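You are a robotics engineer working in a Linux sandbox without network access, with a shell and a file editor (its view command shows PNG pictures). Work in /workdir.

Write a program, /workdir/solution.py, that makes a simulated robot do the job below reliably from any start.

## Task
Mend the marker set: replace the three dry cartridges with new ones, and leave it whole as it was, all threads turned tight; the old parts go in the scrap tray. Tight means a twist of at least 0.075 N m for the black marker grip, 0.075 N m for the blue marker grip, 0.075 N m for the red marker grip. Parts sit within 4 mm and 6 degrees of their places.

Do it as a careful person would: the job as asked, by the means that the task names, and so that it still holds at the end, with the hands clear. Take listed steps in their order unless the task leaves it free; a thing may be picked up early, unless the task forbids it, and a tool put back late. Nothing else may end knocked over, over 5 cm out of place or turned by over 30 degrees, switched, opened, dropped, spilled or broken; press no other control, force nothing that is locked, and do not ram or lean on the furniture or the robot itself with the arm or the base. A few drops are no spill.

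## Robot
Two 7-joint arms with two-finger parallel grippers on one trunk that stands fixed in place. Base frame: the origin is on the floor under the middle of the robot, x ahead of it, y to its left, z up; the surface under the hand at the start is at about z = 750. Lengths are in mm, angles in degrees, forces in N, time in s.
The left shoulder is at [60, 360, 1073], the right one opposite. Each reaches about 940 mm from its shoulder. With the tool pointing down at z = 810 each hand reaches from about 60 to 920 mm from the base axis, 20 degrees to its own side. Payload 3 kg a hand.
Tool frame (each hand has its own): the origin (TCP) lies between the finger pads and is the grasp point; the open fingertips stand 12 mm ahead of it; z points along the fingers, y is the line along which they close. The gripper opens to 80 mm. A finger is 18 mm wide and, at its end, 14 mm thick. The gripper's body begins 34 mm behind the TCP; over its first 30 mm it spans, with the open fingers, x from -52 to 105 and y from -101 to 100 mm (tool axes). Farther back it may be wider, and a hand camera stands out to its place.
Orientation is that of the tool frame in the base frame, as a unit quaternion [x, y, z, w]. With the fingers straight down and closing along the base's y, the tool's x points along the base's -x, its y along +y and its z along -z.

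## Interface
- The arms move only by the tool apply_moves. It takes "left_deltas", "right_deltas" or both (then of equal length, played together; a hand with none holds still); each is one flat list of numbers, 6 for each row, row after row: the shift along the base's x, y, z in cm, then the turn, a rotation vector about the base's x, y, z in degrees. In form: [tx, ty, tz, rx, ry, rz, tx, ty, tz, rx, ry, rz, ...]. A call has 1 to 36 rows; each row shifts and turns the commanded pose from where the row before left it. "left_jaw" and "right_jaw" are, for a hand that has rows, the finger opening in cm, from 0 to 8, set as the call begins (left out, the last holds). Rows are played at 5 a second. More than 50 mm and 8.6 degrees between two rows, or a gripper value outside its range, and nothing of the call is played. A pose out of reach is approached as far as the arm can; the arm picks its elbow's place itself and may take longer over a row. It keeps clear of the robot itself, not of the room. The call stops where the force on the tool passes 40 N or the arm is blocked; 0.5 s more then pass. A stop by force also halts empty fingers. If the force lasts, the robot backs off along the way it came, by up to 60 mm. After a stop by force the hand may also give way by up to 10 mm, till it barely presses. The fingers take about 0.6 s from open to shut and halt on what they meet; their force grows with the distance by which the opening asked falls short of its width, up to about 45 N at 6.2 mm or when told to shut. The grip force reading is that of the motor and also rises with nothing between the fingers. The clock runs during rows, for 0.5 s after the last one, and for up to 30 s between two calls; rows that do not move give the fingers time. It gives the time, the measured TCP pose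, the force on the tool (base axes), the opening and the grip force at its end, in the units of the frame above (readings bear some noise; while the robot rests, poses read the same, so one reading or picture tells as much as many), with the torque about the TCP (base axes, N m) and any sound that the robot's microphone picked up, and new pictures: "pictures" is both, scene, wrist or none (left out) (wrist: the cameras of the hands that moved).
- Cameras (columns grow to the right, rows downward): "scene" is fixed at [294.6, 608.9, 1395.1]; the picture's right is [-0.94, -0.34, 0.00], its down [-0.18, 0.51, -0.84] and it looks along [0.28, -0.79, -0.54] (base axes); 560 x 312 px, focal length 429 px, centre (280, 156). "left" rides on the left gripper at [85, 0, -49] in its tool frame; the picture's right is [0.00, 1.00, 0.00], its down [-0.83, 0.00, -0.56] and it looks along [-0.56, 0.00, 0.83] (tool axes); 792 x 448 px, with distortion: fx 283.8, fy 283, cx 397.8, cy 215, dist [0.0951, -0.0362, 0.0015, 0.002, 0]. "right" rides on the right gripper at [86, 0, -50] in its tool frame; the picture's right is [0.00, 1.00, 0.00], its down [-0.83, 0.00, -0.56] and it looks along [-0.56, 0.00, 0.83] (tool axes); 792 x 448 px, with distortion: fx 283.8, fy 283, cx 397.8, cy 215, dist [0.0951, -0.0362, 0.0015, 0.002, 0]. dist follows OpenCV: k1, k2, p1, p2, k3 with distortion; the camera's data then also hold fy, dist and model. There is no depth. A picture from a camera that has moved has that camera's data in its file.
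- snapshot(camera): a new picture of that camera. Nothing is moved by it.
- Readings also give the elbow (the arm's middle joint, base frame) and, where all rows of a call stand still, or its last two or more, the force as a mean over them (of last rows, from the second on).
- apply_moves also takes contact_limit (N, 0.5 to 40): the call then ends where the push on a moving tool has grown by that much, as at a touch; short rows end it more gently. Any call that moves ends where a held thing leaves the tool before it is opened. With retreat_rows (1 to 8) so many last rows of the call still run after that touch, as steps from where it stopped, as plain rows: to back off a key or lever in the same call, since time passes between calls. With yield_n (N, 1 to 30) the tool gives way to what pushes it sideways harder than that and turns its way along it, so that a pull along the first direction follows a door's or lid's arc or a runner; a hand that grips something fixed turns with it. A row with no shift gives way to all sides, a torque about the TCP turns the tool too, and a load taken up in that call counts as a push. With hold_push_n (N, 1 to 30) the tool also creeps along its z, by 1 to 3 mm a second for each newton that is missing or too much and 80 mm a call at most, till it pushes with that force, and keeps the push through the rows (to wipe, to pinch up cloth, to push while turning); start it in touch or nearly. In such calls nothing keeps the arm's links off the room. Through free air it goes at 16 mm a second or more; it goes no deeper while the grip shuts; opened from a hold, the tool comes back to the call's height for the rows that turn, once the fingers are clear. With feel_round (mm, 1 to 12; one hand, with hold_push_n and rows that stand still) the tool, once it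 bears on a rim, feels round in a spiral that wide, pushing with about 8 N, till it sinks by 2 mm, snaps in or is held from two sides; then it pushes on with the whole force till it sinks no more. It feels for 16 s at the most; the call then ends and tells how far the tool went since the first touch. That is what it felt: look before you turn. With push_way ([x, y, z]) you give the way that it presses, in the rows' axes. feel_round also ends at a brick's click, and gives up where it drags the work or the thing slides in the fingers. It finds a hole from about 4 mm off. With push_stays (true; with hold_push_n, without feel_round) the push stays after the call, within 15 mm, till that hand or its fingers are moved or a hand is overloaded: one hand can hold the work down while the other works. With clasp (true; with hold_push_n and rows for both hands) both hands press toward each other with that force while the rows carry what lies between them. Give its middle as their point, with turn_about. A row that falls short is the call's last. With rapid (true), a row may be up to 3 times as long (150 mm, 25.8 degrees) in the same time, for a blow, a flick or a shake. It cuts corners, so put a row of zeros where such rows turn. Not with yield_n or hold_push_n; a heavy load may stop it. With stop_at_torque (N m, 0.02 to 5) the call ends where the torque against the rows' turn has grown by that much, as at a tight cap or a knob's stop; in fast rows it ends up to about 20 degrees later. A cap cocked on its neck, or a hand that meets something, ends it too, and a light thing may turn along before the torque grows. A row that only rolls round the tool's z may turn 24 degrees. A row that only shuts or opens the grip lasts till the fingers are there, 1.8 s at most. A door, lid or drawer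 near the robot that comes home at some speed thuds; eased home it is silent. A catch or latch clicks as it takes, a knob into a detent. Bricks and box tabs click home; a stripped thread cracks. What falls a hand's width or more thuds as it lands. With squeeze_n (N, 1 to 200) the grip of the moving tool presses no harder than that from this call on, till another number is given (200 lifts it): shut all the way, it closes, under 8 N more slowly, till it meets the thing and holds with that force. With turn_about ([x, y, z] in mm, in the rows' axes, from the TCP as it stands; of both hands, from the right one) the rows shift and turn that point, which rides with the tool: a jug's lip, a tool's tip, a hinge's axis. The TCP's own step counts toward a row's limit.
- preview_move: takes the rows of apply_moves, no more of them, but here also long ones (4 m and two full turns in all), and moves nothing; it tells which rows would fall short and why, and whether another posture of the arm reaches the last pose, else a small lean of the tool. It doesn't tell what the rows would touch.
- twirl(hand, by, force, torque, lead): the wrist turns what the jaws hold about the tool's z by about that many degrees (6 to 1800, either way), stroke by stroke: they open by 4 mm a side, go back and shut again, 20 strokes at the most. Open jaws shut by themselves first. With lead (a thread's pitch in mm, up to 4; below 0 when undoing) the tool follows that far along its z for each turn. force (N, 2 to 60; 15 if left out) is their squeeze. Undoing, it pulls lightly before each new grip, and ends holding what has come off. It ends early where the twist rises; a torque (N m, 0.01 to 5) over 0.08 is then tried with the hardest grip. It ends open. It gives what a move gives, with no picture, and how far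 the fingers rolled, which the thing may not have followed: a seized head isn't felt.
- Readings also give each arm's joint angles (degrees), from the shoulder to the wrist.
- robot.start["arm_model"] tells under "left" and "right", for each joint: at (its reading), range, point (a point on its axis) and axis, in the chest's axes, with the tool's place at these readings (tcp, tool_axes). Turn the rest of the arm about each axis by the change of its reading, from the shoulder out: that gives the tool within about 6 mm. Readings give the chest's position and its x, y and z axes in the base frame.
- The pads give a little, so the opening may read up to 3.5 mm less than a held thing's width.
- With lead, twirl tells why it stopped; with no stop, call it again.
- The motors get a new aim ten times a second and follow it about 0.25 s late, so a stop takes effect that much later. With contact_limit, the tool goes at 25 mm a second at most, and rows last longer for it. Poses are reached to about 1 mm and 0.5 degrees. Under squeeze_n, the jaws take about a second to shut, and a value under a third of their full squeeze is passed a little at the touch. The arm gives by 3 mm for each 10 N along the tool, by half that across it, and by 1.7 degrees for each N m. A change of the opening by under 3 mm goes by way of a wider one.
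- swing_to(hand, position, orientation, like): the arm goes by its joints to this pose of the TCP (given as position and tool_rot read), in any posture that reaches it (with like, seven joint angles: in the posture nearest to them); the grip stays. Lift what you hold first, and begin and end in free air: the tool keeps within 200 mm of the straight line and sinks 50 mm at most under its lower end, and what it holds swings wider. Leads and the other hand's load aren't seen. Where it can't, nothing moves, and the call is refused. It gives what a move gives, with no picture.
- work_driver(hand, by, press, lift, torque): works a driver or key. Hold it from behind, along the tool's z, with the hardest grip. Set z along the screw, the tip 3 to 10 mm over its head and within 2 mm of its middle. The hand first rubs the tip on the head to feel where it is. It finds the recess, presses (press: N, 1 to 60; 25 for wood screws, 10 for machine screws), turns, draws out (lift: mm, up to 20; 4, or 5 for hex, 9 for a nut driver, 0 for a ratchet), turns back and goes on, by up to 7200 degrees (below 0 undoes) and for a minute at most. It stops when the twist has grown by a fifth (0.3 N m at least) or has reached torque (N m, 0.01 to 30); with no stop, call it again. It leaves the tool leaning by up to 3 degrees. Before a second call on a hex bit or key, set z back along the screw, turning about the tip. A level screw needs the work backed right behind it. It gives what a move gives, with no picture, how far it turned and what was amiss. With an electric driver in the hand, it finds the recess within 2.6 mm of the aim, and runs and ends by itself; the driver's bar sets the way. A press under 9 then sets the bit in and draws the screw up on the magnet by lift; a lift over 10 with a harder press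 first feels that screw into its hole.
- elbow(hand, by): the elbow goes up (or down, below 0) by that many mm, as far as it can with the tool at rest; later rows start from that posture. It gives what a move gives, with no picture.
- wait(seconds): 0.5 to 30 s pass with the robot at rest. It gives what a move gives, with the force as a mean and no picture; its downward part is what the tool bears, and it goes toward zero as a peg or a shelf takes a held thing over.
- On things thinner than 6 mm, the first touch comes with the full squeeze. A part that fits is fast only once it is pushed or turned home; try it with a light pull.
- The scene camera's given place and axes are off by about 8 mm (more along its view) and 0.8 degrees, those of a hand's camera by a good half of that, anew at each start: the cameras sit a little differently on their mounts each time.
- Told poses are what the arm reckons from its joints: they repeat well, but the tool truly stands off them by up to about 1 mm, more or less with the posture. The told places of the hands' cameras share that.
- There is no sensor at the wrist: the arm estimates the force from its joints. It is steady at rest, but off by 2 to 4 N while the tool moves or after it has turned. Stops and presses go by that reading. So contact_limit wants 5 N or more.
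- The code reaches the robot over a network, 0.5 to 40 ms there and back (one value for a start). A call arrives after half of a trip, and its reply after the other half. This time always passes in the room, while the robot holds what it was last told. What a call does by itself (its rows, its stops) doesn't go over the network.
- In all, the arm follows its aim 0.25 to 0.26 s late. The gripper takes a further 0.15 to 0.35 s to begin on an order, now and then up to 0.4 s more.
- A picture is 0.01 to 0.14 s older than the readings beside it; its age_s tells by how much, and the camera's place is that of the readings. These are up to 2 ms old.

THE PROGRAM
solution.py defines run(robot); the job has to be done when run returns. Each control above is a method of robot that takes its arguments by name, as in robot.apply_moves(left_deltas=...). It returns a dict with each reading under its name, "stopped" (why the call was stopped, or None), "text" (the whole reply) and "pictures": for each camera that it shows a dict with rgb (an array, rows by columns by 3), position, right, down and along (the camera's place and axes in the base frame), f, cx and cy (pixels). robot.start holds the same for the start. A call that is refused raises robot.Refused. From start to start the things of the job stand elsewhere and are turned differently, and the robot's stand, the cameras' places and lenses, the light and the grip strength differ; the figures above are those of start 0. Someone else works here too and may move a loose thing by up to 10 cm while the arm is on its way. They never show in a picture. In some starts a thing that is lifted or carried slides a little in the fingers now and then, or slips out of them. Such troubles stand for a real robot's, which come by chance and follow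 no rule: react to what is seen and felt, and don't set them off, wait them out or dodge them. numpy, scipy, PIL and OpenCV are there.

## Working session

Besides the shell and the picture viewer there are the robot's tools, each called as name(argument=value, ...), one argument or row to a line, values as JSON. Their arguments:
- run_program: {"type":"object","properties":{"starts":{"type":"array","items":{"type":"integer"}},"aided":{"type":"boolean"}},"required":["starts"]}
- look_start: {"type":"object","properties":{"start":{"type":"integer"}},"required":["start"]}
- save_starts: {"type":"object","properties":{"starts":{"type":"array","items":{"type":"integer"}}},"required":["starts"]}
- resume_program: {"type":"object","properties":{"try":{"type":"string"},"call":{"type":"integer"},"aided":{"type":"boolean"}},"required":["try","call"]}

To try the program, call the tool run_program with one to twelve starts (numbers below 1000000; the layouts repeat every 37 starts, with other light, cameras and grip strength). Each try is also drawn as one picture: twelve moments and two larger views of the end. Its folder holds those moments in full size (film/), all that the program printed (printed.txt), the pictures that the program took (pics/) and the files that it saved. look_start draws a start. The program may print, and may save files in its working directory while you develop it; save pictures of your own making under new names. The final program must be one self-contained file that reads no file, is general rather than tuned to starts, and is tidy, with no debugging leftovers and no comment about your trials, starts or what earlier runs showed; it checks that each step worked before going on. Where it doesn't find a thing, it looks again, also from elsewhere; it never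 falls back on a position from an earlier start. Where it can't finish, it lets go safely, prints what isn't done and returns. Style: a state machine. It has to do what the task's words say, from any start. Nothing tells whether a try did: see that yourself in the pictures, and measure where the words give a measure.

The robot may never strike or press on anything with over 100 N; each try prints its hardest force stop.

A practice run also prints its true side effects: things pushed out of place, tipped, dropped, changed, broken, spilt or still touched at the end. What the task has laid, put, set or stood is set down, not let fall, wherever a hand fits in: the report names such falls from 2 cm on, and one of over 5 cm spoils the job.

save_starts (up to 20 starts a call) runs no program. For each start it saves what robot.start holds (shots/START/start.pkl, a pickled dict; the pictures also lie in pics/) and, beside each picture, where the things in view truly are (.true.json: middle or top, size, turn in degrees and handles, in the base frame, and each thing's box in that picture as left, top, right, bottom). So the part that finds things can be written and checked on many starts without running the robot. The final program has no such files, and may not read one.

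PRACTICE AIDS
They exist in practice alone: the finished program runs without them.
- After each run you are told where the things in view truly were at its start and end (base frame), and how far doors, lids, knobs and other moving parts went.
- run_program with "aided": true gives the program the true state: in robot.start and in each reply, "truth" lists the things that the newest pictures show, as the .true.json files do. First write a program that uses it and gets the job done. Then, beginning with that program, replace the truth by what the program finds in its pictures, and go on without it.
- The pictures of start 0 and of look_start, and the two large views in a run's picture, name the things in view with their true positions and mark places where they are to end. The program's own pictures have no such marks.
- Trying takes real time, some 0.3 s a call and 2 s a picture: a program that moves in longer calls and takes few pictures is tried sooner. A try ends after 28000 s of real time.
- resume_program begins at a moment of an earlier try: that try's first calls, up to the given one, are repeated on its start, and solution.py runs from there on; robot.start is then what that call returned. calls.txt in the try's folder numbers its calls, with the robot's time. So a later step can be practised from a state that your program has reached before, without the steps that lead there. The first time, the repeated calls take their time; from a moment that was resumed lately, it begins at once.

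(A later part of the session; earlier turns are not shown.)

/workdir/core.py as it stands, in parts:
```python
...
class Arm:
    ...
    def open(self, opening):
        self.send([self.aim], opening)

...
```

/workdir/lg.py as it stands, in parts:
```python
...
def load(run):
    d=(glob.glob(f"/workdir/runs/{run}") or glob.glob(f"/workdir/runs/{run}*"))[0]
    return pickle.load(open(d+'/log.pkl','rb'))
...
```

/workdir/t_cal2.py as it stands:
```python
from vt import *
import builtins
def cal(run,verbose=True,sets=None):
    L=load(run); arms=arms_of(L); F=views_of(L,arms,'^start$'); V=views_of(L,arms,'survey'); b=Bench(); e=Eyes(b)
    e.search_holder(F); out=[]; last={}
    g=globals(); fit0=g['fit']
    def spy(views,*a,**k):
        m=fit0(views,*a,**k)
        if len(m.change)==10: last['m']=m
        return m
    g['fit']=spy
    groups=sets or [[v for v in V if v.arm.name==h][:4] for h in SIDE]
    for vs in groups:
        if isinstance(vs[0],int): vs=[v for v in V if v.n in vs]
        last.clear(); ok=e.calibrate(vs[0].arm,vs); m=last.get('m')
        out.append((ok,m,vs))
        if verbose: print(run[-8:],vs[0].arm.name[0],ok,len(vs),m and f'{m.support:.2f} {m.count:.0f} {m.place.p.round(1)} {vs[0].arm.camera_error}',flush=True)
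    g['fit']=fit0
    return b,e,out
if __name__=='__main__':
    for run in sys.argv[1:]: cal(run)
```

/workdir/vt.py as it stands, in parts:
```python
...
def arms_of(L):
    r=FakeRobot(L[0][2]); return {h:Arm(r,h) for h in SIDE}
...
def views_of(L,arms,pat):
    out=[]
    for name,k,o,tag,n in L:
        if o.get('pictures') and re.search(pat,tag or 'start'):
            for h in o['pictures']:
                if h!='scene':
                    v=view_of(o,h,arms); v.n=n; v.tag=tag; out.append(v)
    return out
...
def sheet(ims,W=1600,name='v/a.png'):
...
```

```bash
cd /workdir; python3 - <<'E'
from t_cal2 import *
L=load('022_start94'); arms=arms_of(L); V=views_of(L,arms,'survey'); F=views_of(L,arms,'^start$')
Fi=pickle.load(open('runs/022_start94/fits.pkl','rb'))
for f in Fi:
    if f[0]<=29: print(f[:7],f[7].round(1))
sheet([cv2.rotate(v.raw[:,:,::-1],cv2.ROTATE_180) for v in F+V[:4]])
E
```

```text
(0, 'fit_flat', 'holder', 1, 0.21, 252, array([ 3.4, -0.9,  2.7,  2.6])) [640.2 -23.1 752.7]
(0, 'fit_flat', 'holder', 1, 0.19, 290, array([ 7. , -0.7,  1.7,  2. ])) [627.6 -78.5 751.7]
(0, 'fit_flat', 'holder', 1, 0.39, 285, array([ 6.9,  3.5, -0.1,  0.6])) [629.6 -21.3 749.9]
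(0, 'fit_flat', 'holder', 1, 0.28, 319, array([5.9, 1.6, 7.7, 0.6])) [625.7 -81.1 757.7]
(0, 'fit_flat', 'holder', 1, 0.81, 268, array([ 13. ,  12.8, -14.5,   4.4])) [637.8  -5.8 735.5]
(0, 'fit_flat', 'holder', 1, 0.32, 310, array([ 7.8, -0.8,  3. ,  1.8])) [628.  -77.2 753. ]
(0, 'fit_flat', 'holder', 1, 0.13, 249, array([ 3.2, -1.7,  3. ,  0.8])) [653.2 -37.9 753. ]
(0, 'fit_flat', 'holder', 1, 0.81, 267, array([  0.5,  13.3, -15.3,   2.6])) [638.1  -5.2 734.7]
(0, 'fit_flat', 'holder', 1, 0.53, 295, array([  2.6,  11.8, -13.3,   2.9])) [637.5 -64.6 736.7]
(0, 'fit_flat', 'holder', 1, 0.23, 283, array([ 0.9, 10.1, -4.4, -3.7])) [622.3 -13.1 745.6]
(0, 'fit_flat', 'holder', 1, 0.2, 312, array([ 5.3,  0.8,  7.9, -2.3])) [641.4 -78.5 757.9]
(0, 'fit_flat', 'holder', 1, 0.32, 278, array([  1.9,   7.4, -10. ,  -0.7])) [627.1  -9.  740. ]
(0, 'fit_flat', 'holder', 1, 0.57, 286, array([  3.4,   9.8, -14.3,  -8.6])) [638.1 -63.8 735.7]
(0, 'fit_flat', 'holder', 1, 0.26, 267, array([ 0.3, 11. , -9.3,  1.1])) [693.   -6.4 740.7]
(0, 'fit_flat', 'holder', 1, 0.23, 274, array([-0.8,  8. , -7.4, -0.4])) [634.  -12.2 742.6]
(0, 'fit_flat', 'holder', 1, 0.21, 280, array([ 6.1,  3.2, -8.6, -0.6])) [634.6 -11.9 741.4]
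(0, 'fit_flat', 'holder', 1, 0.32, 269, array([  7.5,   4.9, -11. ,  -0.6])) [693.9 -12.4 739. ]
(0, 'fit_flat', 'holder', 1, 0.8, 212, array([ 10.3, -14. ,  -0. ,  -0.3])) [625.3  -1.2 750. ]
(0, 'fit_flat', 'holder', 1, 0.54, 162, array([ 7.5, -5.3,  9.5, -0. ])) [622.5 -50.6 759.5]
(0, 'fit_flat', 'holder', 1, 0.12, 225, array([-1. , -3.1,  6.7, -0.5])) [630.2   3.3 756.7]
(0, 'fit_flat', 'holder', 1, 0.24, 186, array([-5.8, -5.1,  3.3,  1.3])) [608.  -54.  753.3]
(0, 'fit_flat', 'holder', 1, 0.83, 205, array([-4. , -3.7, -2.5, -0.4])) [626.   -3.5 747.5]
(0, 'fit_flat', 'holder', 1, 0.63, 172, array([-4.4, -3.3, -2.1, -0.3])) [625.6 -61.1 747.9]
(0, 'fit_flat', 'holder', 1, 0.28, 201, array([-2. , -0. ,  0. , -2.6])) [615.9  -1.6 750. ]
(0, 'fit_flat', 'holder', 1, 0.38, 168, array([ 5.5, -1. , -1.8, -2.2])) [635.2 -59.4 748.2]
(0, 'fit_flat', 'holder', 1, 0.33, 220, array([-3.8, -4.8, -3.1,  2.2])) [625.9  -3.9 746.9]
(0, 'fit_flat', 'holder', 1, 0.36, 185, array([-3.4, -4.2, -2.3,  0.6])) [614.5 -60.1 747.7]
(0, 'fit_flat', 'holder', 1, 0.82, 210, array([ 8.4, -3.3, -2. , -0.3])) [625.9  -3.1 748. ]
(0, 'fit_flat', 'holder', 1, 0.62, 172, array([ 7.7, -2.1, -1. , -0.4])) [625.2 -59.9 749. ]
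(0, 'fit_flat', 'holder', 1, 0.17, 257, array([ 0.2, -4.2, 13.4, -2.6])) [689.2 127.  763.4]
(0, 'fit_flat', 'holder', 1, 0.21, 238, array([-1.7, -5.8, 13.7, -0.3])) [741.8 105.4 763.7]
(15, 'fit_flat', 'holder', 1, 0.21, 424, array([-4.7, -7.8,  2.7, -2.3])) [573.8  16.2 752.7]
(15, 'fit_flat', 'holder', 1, 0.2, 418, array([-0.1, -7. ,  4.2,  0.7])) [572.1  15.8 754.2]
(15, 'fit_flat', 'holder', 1, 0.22, 341, array([-0.2, -5.3, -2.2, -1.1])) [577.1   3.5 747.8]
(15, 'fit_flat', 'holder', 1, 0.26, 242, array([-0.9, -6.3, -1.8, -0.8])) [633.9  -4.7 748.2]
(15, 'fit_flat', 'holder', 1, 0.21, 382, array([ 1.3, -1.5,  2. , -3.3])) [572.7   8.5 752. ]
(15, 'fit_flat', 'holder', 1, 0.22, 280, array([ 0.4, -5.1,  2.2, -1.3])) [628.6  -7.1 752.2]
(15, 'fit_flat', 'holder', 1, 0.13, 446, array([-0.2,  1. , -7.5,  1.5])) [579.7  13.1 742.5]
(15, 'fit_flat', 'holder', 1, 0.12, 386, array([-1.8,  0.8, -5.2,  0.8])) [532.8 -23.3 744.8]
(15, 'fit_flat', 'holder', 1, 0.35, 184, array([ 4.4, -5.4,  3.8,  0.4])) [675.4  22.3 753.8]
(15, 'fit_flat', 'holder', 1, 0.26, 211, array([ 1.6, -1.1, -0.4,  2.6])) [666.3  23.  749.6]
(15, 'fit_flat', 'holder', 1, 0.24, 412, array([ 8.9,  5.9, -9.5, -1. ])) [671.7  29.2 740.5]
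(15, 'fit_flat', 'holder', 1, 0.19, 487, array([ 5.5,  6.1, -7.9,  3. ])) [627.3 -11.6 742.1]
(15, 'fit_flat', 'holder', 1, 0.21, 281, array([ 3.6, -3. ,  4.5, -4. ])) [704.6  63.6 754.5]
(15, 'fit_flat', 'holder', 1, 0.15, 384, array([-1.4, -6.3, 10. , -0.7])) [624.7  -7.  760. ]
(15, 'fit_flat', 'holder', 1, 0.18, 298, array([-3. , -5.7, 14.7, -1.3])) [620.4 -64.3 764.7]
(15, 'fit_flat', 'holder', 1, 0.29, 460, array([ 12.5,   6.5, -14.7,   0.7])) [636.5  -9.  735.3]
(15, 'fit_flat', 'holder', 1, 0.2, 470, array([  8.4,   4.5, -11.2,   0.6])) [588.9 -49.4 738.8]
(15, 'fit_flat', 'holder', 1, 0.21, 468, array([ 3. , -4.5,  6.3,  3.8])) [625.9 -11.4 756.3]
(15, 'fit_flat', 'holder', 1, 0.22, 480, array([ 4. , -0.4, -0.8, -5.1])) [588.1 -50.4 749.2]
(15, 'fit_flat', 'holder', 1, 0.16, 254, array([-2.9,  1.2,  7.2, -0.7])) [650.5  80.3 757.2]
(15, 'fit_flat', 'holder', 1, 0.22, 237, array([-2.2,  4.3,  2.3, -0.2])) [668.8  28.2 752.3]
(15, 'fit_flat', 'holder', 1, 0.17, 234, array([-3. , -0.1,  3.8, -1.5])) [707.8  88.9 753.8]
(15, 'fit_flat', 'holder', 1, 0.14, 205, array([-3.3,  1.7,  3.9,  0.8])) [650.4  80.7 753.9]
(15, 'fit_flat', 'holder', 1, 0.17, 481, array([ -7.5,  -4.2, -12. ,   1.2])) [ 604.8 -121.5  738. ]
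(15, 'fit_flat', 'holder', 1, 0.17, 387, array([-4.6,  0.3, -2.6, -1. ])) [624.5 -64.3 747.4]
(15, 'fit_flat', 'holder', 1, 0.19, 363, array([-5.6,  0.1, -7.9,  1.3])) [ 652.3 -114.8  742.1]
(15, 'fit_flat', 'holder', 1, 0.2, 369, array([ -8.1,   2.7, -19.7,   5.7])) [620.1 -14.3 730.3]
(15, 'fit_flat', 'holder', 1, 0.13, 526, array([-0.3,  1.4, -5. ,  3.9])) [611. -71. 745.]
(15, 'fit_flat', 'holder', 1, 0.13, 503, array([ 3.2,  4.4,  5.5, -2.2])) [ 600.5 -124.1  755.5]
(15, 'fit_flat', 'holder', 1, 0.12, 338, array([ 3.4,  6.9, -4.9, -0.9])) [616.6 -68.5 745.1]
(15, 'fit_flat', 'holder', 1, 0.14, 347, array([ 1.7,  5.2, -2.2, -1.9])) [ 658.1 -108.8  747.8]
(26, 'fit_flat', 'holder', 1, 0.22, 153, array([4.4, 2.9, 6.7, 0.1])) [620.6 -41.2 756.7]
(26, 'fit_flat', 'holder', 1, 0.22, 187, array([ 0.4,  1.4,  6.8, -4. ])) [643.7 -94.  756.8]
(26, 'fit_flat', 'holder', 1, 0.26, 202, array([ 1.1,  1. , -7.3,  1.3])) [689.8 -52.5 742.7]
(26, 'fit_flat', 'holder', 1, 0.26, 170, array([ 2.5, -1.8, -8. ,  0.9])) [633.3 -57.7 742. ]
(26, 'fit_flat', 'holder', 1, 0.16, 201, array([-2.4, -4.5, 12.8,  0.2])) [697.9 -58.5 762.8]
(26, 'fit_flat', 'holder', 1, 0.13, 245, array([-4. , -3. , -5.3, -0.2])) [ 682.7 -113.4  744.7]
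(26, 'fit_flat', 'holder', 1, 0.15, 233, array([-1.7, -1.5, 10.1, -1.7])) [635.9 -90.8 760.1]
(26, 'fit_flat', 'holder', 1, 0.16, 209, array([-2.7, -2.5, 10.1, -1.4])) [ 686.7 -117.7  760.1]
(26, 'fit_flat', 'holder', 1, 0.17, 185, array([-1. , -3. , 12.8, -0.4])) [687.5 -57.5 762.8]
(26, 'fit_flat', 'holder', 1, 0.13, 239, array([-2.8, -1.5,  2.3, -1. ])) [ 683.2 -113.9  752.3]
(26, 'fit_flat', 'holder', 1, 0.73, 318, array([ 13.3,  -2.4, -16.8,   0.3])) [639.3  -6.9 733.2]
(26, 'fit_flat', 'holder', 1, 0.63, 233, array([ 12.1,  -2.8, -13.9,  -0. ])) [638.1 -65.3 736.1]
(26, 'fit_flat', 'holder', 1, 0.23, 315, array([ 1.9, -4.2, -1. ,  3.3])) [649.2 -10.2 749. ]
(26, 'fit_flat', 'holder', 1, 0.35, 292, array([ 8.5,  6.5, -8.2, -1.7])) [678.1  29.2 741.8]
(26, 'fit_flat', 'holder', 1, 0.29, 347, array([ 4.9,  6.7, -4.1,  0.1])) [632.4 -10.4 745.9]
(26, 'fit_flat', 'holder', 1, 0.33, 302, array([ 9.9, -2.1, -7.9,  0.2])) [682.6  23.  742.1]
(26, 'fit_flat', 'holder', 1, 0.26, 342, array([10.5, -1.8, -8.6,  3.2])) [634.9  -8.9 741.4]
(26, 'fit_flat', 'holder', 1, 0.69, 316, array([ 12.3,   9.8, -15.6,   4.9])) [638.5  -7.3 734.4]
(26, 'fit_flat', 'holder', 1, 0.46, 234, array([  7.7,   8.6, -10.2,  -1.8])) [628.6 -66.3 739.8]
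(26, 'fit_flat', 'holder', 1, 0.73, 319, array([ 13.5,   3.9, -16.5,   4.4])) [639.2  -7.  733.5]
(26, 'fit_flat', 'holder', 1, 0.46, 233, array([  7.9,   2.5, -10.8,  -2.5])) [629.2 -66.2 739.2]
(26, 'fit_flat', 'holder', 1, 0.21, 302, array([ 4.5,  4.2,  9.2, -0.3])) [628.  -62.6 759.2]
(26, 'fit_flat', 'holder', 1, 0.18, 392, array([5.1, 4.8, 4.3, 1.4])) [573.6 -80.4 754.3]
(26, 'fit_flat', 'holder', 1, 0.08, 445, array([-2.9,  1.1, -5.5,  2. ])) [562.1 -84.7 744.5]
(26, 'fit_flat', 'holder', 1, 0.09, 367, array([  0.7,   4.7, -11.7,  -1.2])) [622.8 -91.4 738.3]
```

```bash
cd /workdir && ls && wc -l src/* && cat build.sh ed.py
```

```text
aimerr.py
base.py
build.sh
cal
cam0.py
core.py
ed.py
fl.py
layouts.py
lg.py
mont.py
pics
pp.sh
runs
sh.py
shots
show.py
solution.py
solution_dev_015.py
solution_dev_016.py
solution_dev_019.py
solution_dev_020.py
solution_truth_014.py
src
src_014
src_016
src_019
src_020
start0
t_aim.py
t_band.py
t_cal.py
t_cal2.py
t_dbg.py
t_fit.py
t_flip.py
t_flip2.py
t_geo.py
t_held.py
t_held2.py
t_hook.py
t_insp.py
t_lost.py
t_map.py
t_margin.py
t_ov.py
t_plan.py
t_relay.py
t_replay.py
t_search.py
t_show.py
t_sup.py
t_sup_show.py
t_survey.py
t_table.py
t_tray.py
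t_x.py
tab.py
v
vt.py
    82 src/10_head.py
    96 src/20_plan.py
   138 src/30_arm.py
   233 src/40_vision.py
   153 src/50_bench.py
   336 src/55_eyes.py
   240 src/60_choice.py
   424 src/70_job.py
    68 src/dev_drop.py
   157 src/dev_log.py
    50 src/dev_move.py
   110 src/dev_truth.py
    47 src/exp_torque.py
  2134 total
#!/bin/bash
# build.sh dev | drop | final
cd /workdir
core="src/10_head.py src/20_plan.py src/30_arm.py src/40_vision.py src/50_bench.py src/55_eyes.py src/60_choice.py src/70_job.py"
case $1 in
dev) cat $core src/dev_log.py > solution.py;;
drop) cat $core src/dev_log.py src/dev_drop.py > solution.py;;
move) cat $core src/dev_log.py src/dev_move.py > solution.py;;
final) cat $core > solution.py;;
esac
cat $core > core.py
python3 -c "import ast;ast.parse(open('solution.py').read())" && wc -l solution.py
def sub(path, old, new):
    path='/workdir/src/'+path
    s=open(path).read()
    assert s.count(old)==1, (path, old, s.count(old))
    open(path,'w').write(s.replace(old,new))
H,P,A,V,B,Y,C,J,D='10_head.py 20_plan.py 30_arm.py 40_vision.py 50_bench.py 55_eyes.py 60_choice.py 70_job.py dev_log.py'.split()
```

```bash
cd /workdir && cat src/10_head* src/20_plan* src/30_arm*
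```

```text
"""Refill three markers: grips off, dry cartridges to the tray, new ones in, grips back on and tight.

Lengths are in mm, angles in degrees, forces in N, twists in N m.  A hand's pose is its TCP, a yaw about the
vertical and a tilt; the fingers always close along a level line.  With yaw 0 and tilt 0 they point down and the
camera is on the robot's side; a positive tilt points them away from the camera's side.
"""
from collections import Counter, namedtuple
from contextlib import suppress
from enum import Enum
from itertools import permutations, product

import cv2
import numpy as np
from scipy.spatial.transform import Rotation

UP = np.array([0.0, 0.0, 1.0])
SIDE = {"right": 1, "left": -1}
COLOURS = ("red", "blue", "black")

# Sizes of the parts.  Heights count from the table, or from the part's own foot.
TABLE_GUESS = 750.0
HOLDER_HALF, HOLDER_TOP, HOLDER_SHIFT = (28.0, 90.0), 34.0, -4.0
SOCKET_PITCH = 58.0
BARREL_RADIUS, NECK_RADIUS, SHOULDER, MOUTH, BORE_FLOOR = 11.8, 8.5, 73.4, 79.4, 9.4
GRIP_RADIUS, GRIP_GREY, GRIP_LENGTH, CAP_RADIUS, CAP_TAPER = 11.0, 36.5, 70.0, 9.15, 0.94
THREAD_PITCH, THREAD_TURN = 2.0, 730.0
INK_RADIUS, INK_BODY, INK_LENGTH, INK_PLUG, PLUG_TAPER, INK_FOOT = 6.0, 5.8, 95.0, 9.0, 0.9, 5.0
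BLOCK_HALF, BLOCK_TOP = (30.0, 62.0), 30.0
TRAY_HALF, TRAY_CORNER, TRAY_RIM, TRAY_FLOOR, TRAY_WALL = (62.5, 50.0), 10.0, 22.0, 4.0, 3.0

# How the parts are held: the grip by its upper edge with the cap just under the palm, a cartridge near its top.
GRIP_HOLD, LYING_GRIP_HOLD, INK_HOLD = 38.5, 26.0, 86.5
FINGERTIP, FINGER_HALF = 12.0, 9.0
TWIST_NEEDED = 0.075

Pose = namedtuple("Pose", "p yaw tilt")


class Stuck(Exception):
    """A step cannot be carried out."""


def unit(v):
    return v / np.maximum(np.linalg.norm(v, axis=-1, keepdims=True), 1e-9)


def dot(a, b):
    return np.sum(a * b, axis=-1, keepdims=True)


def wrap(angle, period=360.0):
    return (angle + period / 2) % period - period / 2


def heading(yaw):
    """The level unit vector at this yaw."""
    a = np.radians(yaw)
    return np.stack([np.cos(a), np.sin(a), np.zeros_like(a)], -1)


def bearing(v):
    return np.degrees(np.arctan2(v[..., 1], v[..., 0]))


def at_height(p, z):
    return p * (1.0, 1.0, 0.0) + z * UP


def rotation(vector):
    return Rotation.from_rotvec(vector, degrees=True).as_matrix()


def turned(yaw):
    """Axes, as columns, of a thing that stands upright at this yaw."""
    return np.stack([heading(yaw), heading(yaw + 90.0), UP], -1)


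def tool_axes(yaw, tilt):
    """The tool's axes as columns; takes arrays too."""
    yaw, tilt = np.broadcast_arrays(np.asarray(yaw, float), np.asarray(tilt, float))
    ahead, c, s = heading(yaw), np.cos(np.radians(tilt))[..., None], np.sin(np.radians(tilt))[..., None]
    return np.stack([-c * ahead - s * UP, heading(yaw + 90.0), s * ahead - c * UP], -1)


# ---------------------------------------------------------------------------------------------- reach and clearance

UPPER_ARM, FOREARM, FOREARM_KINK, WRIST_BACK, WRIST_OFFSET = 326.6, 392.8, 12.1, 207.0, 88.0
STRETCH_LIMIT, HOPELESS = 700.0, 250.0
Posture = namedtuple("Posture", "stretch bend roll wrist")
Block = namedtuple("Block", "p yaw half radius top")


def excess(value, limit, scale):
    """A cost that is 0 up to the limit and 1 at one scale beyond it."""
    return (np.maximum(value - limit, 0) / scale) ** 2


def posture(shoulder, side, p, yaw, tilt):
    """The elbow-up posture for these poses: shoulder-to-wrist distance, joints 6 and 7, and the wrist's place."""
    axes = tool_axes(yaw, tilt)
    z = axes[..., 2]
    hub = p - WRIST_BACK * z
    back = unit(shoulder - hub) + UP
    for _ in range(8):
        offset = unit(back - dot(back, z) * z)
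        wrist = hub + WRIST_OFFSET * offset
        line = unit(wrist - shoulder)
        span = np.linalg.norm(wrist - shoulder, axis=-1, keepdims=True)
        dip = np.arccos(np.clip((span ** 2 + FOREARM ** 2 - UPPER_ARM ** 2) / (2 * span * FOREARM), -1, 1))
        dip = dip + np.radians(FOREARM_KINK)
        back = np.sin(dip) * unit(UP - dot(UP, line) * line) - np.cos(dip) * line
    level_roll = side * (bearing(p - shoulder) - yaw)
    roll = -side * np.degrees(np.arctan2(dot(offset, axes[..., 1]), dot(offset, axes[..., 0])))[..., 0]
    bend = np.degrees(np.arcsin(np.clip(dot(back, offset), -1, 1)))[..., 0]
    return Posture(span[..., 0], bend, level_roll + wrap(roll - level_roll), wrist)


def strain(shoulder, side, p, yaw, tilt):
    """How awkward these poses are for the arm: 0 is easy, HOPELESS is out of its range."""
    q = posture(shoulder, side, p, yaw, tilt)
    roll = np.abs(q.roll + 45.0)
    sideways = np.sin(np.radians(tilt)) * np.sin(np.radians(yaw - bearing(p - shoulder)))
    awkward = excess(q.stretch, 660, 20) + excess(35, q.bend, 10) + excess(roll, 100, 15) + (sideways / 0.4) ** 2
    return awkward + excess(q.stretch, STRETCH_LIMIT, 0.8) + excess(12, q.bend, 1) + excess(roll, 145, 1)


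def box_skin(low, high, step):
    grids = [np.linspace(a, b, max(2, int(np.ceil((b - a) / step)) + 1)) for a, b in zip(low, high)]
    points = np.stack(np.meshgrid(*grids), -1).reshape(-1, 3)
    return points[np.any(np.isclose(points, low) | np.isclose(points, high), axis=1)]


def finger_boxes(opening):
    """The fingers as boxes in the tool's frame."""
    boxes = []
    for inner, outer, half, z0, z1 in ((0, 14, FINGER_HALF, -6, FINGERTIP), (8, 22, 10, -20, -6), (10, 26, 11, -34, -20)):
        near, far = opening / 2 + inner, opening / 2 + outer
        boxes += [((-half, near, z0), (half, far, z1)), ((-half, -far, z0), (half, -near, z1))]
    return boxes


def hand_skin(opening):
    """Points on the fingers, the hand's body, its camera and the last link, in the tool's frame."""
    body = [((-21, -101, -55), (21, 101, -34)), ((-31, -102, -110), (31, 102, -55)), ((-53, -19, -82), (-28, 19, -43))]
    camera = box_skin((-13, -14, -13), (13, 14, 13), 7) @ Rotation.from_euler("y", 34, degrees=True).as_matrix()
    stalk = np.linspace((30, 0, -84), (78, 0, -62), 7)
    link = [46 * heading(a) - z * UP for a in range(0, 360, 20) for z in range(110, 261, 25)]
    return np.vstack([box_skin(*b, 6) for b in finger_boxes(opening)] + [box_skin(*b, 11) for b in body]
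                     + [camera + (90, 0, -66), stalk, link])


def column(p, radius, top):
    return Block(p, 0.0, (0.0, 0.0), radius, top)


def gap_to(points, block):
    """Distance of points from an upright block with rounded corners."""
    c, s = np.cos(np.radians(block.yaw)), np.sin(np.radians(block.yaw))
    dx, dy = points[..., 0] - float(block.p[0]), points[..., 1] - float(block.p[1])
    u, v = np.abs(float(c) * dx + float(s) * dy) - block.half[0], np.abs(float(c) * dy - float(s) * dx) - block.half[1]
    beside = np.hypot(np.maximum(u, 0), np.maximum(v, 0)) + np.minimum(np.maximum(u, v), 0) - block.radius
    return np.maximum(beside, points[..., 2] - float(block.top))


def clearance(shoulder, side, p, yaw, tilt, skin, blocks, table):
    """The least gap between the hand's skin at each pose and the blocks or the table."""
    axes = tool_axes(yaw, tilt).astype(np.float32)
    skin = skin.astype(np.float32) @ np.swapaxes(axes, -1, -2) + np.asarray(p, np.float32)[..., None, :]
    wrist = posture(shoulder, side, p, yaw, tilt).wrist
    gap = np.minimum(skin[..., 2].min(-1), wrist[..., 2] - 75) - table
    for block in blocks:
        gap = np.minimum(gap, np.minimum(gap_to(skin, block).min(-1), gap_to(wrist, block) - 75))
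    return gap


def grid(*values):
    """Every combination of the values, as one flat array for each of them."""
    return [g.ravel() for g in np.meshgrid(*[np.asarray(v, float) for v in values])]


# ------------------------------------------------------------------------------------------------------------ the arms

ROW_SHIFT, ROW_TURN, ROW_ROLL, MAX_ROWS = 40.0, 7.6, 22.0, 36


def between(a, b, share):
    return Pose(*(u + share * (v - u) for u, v in zip(a, b)))


def raised(pose, by):
    return pose._replace(p=pose.p + by * UP)


def at_level(pose, other):
    return pose._replace(p=at_height(pose.p, other.p[2]))


def steps_along(start, path, shift=ROW_SHIFT, roll=ROW_ROLL):
    """The path cut into poses that lie one row apart."""
    poses = []
    for goal in path:
        swing, tip = goal.yaw - start.yaw, goal.tilt - start.tilt
        way = np.linalg.norm(goal.p - start.p)
        only_rolls = max(abs(start.tilt), abs(goal.tilt)) < 0.3 and way < 2
        count = int(np.ceil(max(way / shift, np.hypot(swing, tip) / (roll if only_rolls else ROW_TURN), 1)))
        poses += [between(start, goal, (k + 1) / count) for k in range(count)]
        start = goal
    return poses


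def stacked(poses):
    return Pose(*(np.array(column) for column in zip(*poses)))


class Arm:
    """One arm with its gripper and camera."""

    def __init__(self, robot, name):
        start = robot.start
        self.robot, self.name, self.side = robot, name, SIDE[name]
        self.shoulder = start["chest position"] + start["arm_model"][name]["point"][0] @ np.array(start["chest axes"])
        self.home = Pose(np.array([620.0, -510.0 * self.side, 1010.0]), 0.0, 0.0)
        self.camera_error = np.zeros(6)
        self.read(start)
        self.aim, self.drift = self.pose, np.zeros(6)
        self.eye = (start["pictures"][name]["position"] - self.pose.p) @ self.axes

    def read(self, reply):
        self.reply = reply
        p = np.array(reply[f"{self.name}_position"], float)
        self.axes = Rotation.from_quat(reply[f"{self.name}_tool_rot"]).as_matrix()
        rough_yaw = bearing(p - self.shoulder) - self.side * reply[f"{self.name}_joint angles"][6]
        yaw = rough_yaw + wrap(bearing(self.axes[:, 1]) - 90.0 - rough_yaw)
        self.pose = Pose(p, yaw, np.degrees(np.arctan2(self.axes[:, 2] @ heading(yaw), -self.axes[2, 2])))
        self.width = reply[f"{self.name}_grip_width"]

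    def strain(self, pose):
        return strain(self.shoulder, self.side, *pose)

    def clearance(self, pose, skin, blocks, table):
        return clearance(self.shoulder, self.side, *pose, skin, blocks, table)

    def rows(self, poses):
        p, axes, rows = self.aim.p + self.drift[:3], rotation(self.drift[3:]) @ tool_axes(*self.aim[1:]), []
        for goal in poses:
            turn = Rotation.from_matrix(tool_axes(*goal[1:]) @ axes.T).as_rotvec(degrees=True)
            rows += [float(v) for v in (*(goal.p - p) / 10, *turn)]
            p, axes = goal.p, tool_axes(*goal[1:])
        return rows

    def note_drift(self):
        """In free air, most of the gap between aim and reading is drift; the next row takes it out."""
        turn = Rotation.from_matrix(self.axes @ tool_axes(*self.aim[1:]).T).as_rotvec(degrees=True)
        if np.linalg.norm(self.pose.p - self.aim.p) > 4.0 or np.linalg.norm(turn) > 1.2:
            self.aim = self.pose
        else:
            self.drift = 0.7 * np.concatenate([self.pose.p - self.aim.p, turn])

    def send(self, poses, opening=None, **options):
        """Plays one row for each pose and keeps track of the pose that the arm aims at."""
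        if opening is not None:
            options[f"{self.name}_jaw"] = opening / 10
        self.read(self.robot.apply_moves(**{f"{self.name}_deltas": self.rows(poses)}, **options))
        self.drift = np.zeros(6)
        if not self.reply["stopped"]:
            self.aim = poses[-1]
            return True
        way = stacked([between(a, b, share) for a, b in zip([self.aim] + poses, poses) for share in np.linspace(0, 1, 51)])
        miss = np.linalg.norm(way.p - self.pose.p, axis=1) + 0.3 * np.hypot(way.yaw - self.pose.yaw, way.tilt - self.pose.tilt)
        self.aim = Pose(*(v[np.argmin(miss)] for v in way)) if miss.min() < 3.0 else self.pose
        return False

    def move(self, *path, shift=ROW_SHIFT, roll=ROW_ROLL, **options):
        """Follows the path; False if the move was stopped."""
        poses = steps_along(self.aim, path, shift, roll)
        return all(self.send(poses[first:first + MAX_ROWS], **options) for first in range(0, len(poses), MAX_ROWS))

    def can_follow(self, path):
        poses = steps_along(self.aim, path)
        poses = poses[:-1][::len(poses) // (MAX_ROWS - 1) + 1] + poses[-1:]
        return "every row is in reach" in self.robot.preview_move(**{f"{self.name}_deltas": self.rows(poses)})["text"]

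    def feel(self, goal, shift=6.0):
        """Goes to the goal by touch; False if something is in the way.  A touch counts when it repeats."""
        origin, touched = self.aim, None
        for attempt in range(6):
            if self.move(goal, shift=shift, contact_limit=5 + attempt // 2):
                return True
            if touched is not None and np.linalg.norm(self.pose.p - touched) < 1.2:
                break
            touched, shift = self.pose.p, 2.0
            self.move(between(self.aim, origin, min(1.0, 3.0 / max(np.linalg.norm(touched - origin.p), 0.1))))
        return False

    def open(self, opening):
        self.send([self.aim], opening)

    def shut(self, force):
        self.send([self.aim] * 2, 0.0, squeeze_n=force)

    def twirl(self, squeeze, torque):
        """Screws down what lies between the fingers; True once the twist has risen to the torque."""
        self.read(self.robot.twirl(hand=self.name, by=200, force=squeeze, torque=torque, lead=THREAD_PITCH))
        self.aim = self.pose._replace(tilt=0.0)
        return "rose to the torque" in (self.reply["stopped"] or "")

    def raise_elbow(self):
        """Tilted poses push the elbow aside; this brings it back over the shoulder."""
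        if 25.0 < abs(self.reply[f"{self.name}_joint angles"][2]):
            self.read(self.robot.elbow(hand=self.name, by=400))
            self.note_drift()

    def look(self):
        self.send([self.aim], pictures="wrist")
        self.note_drift()
        return View(self.reply["pictures"][self.name], self)
```

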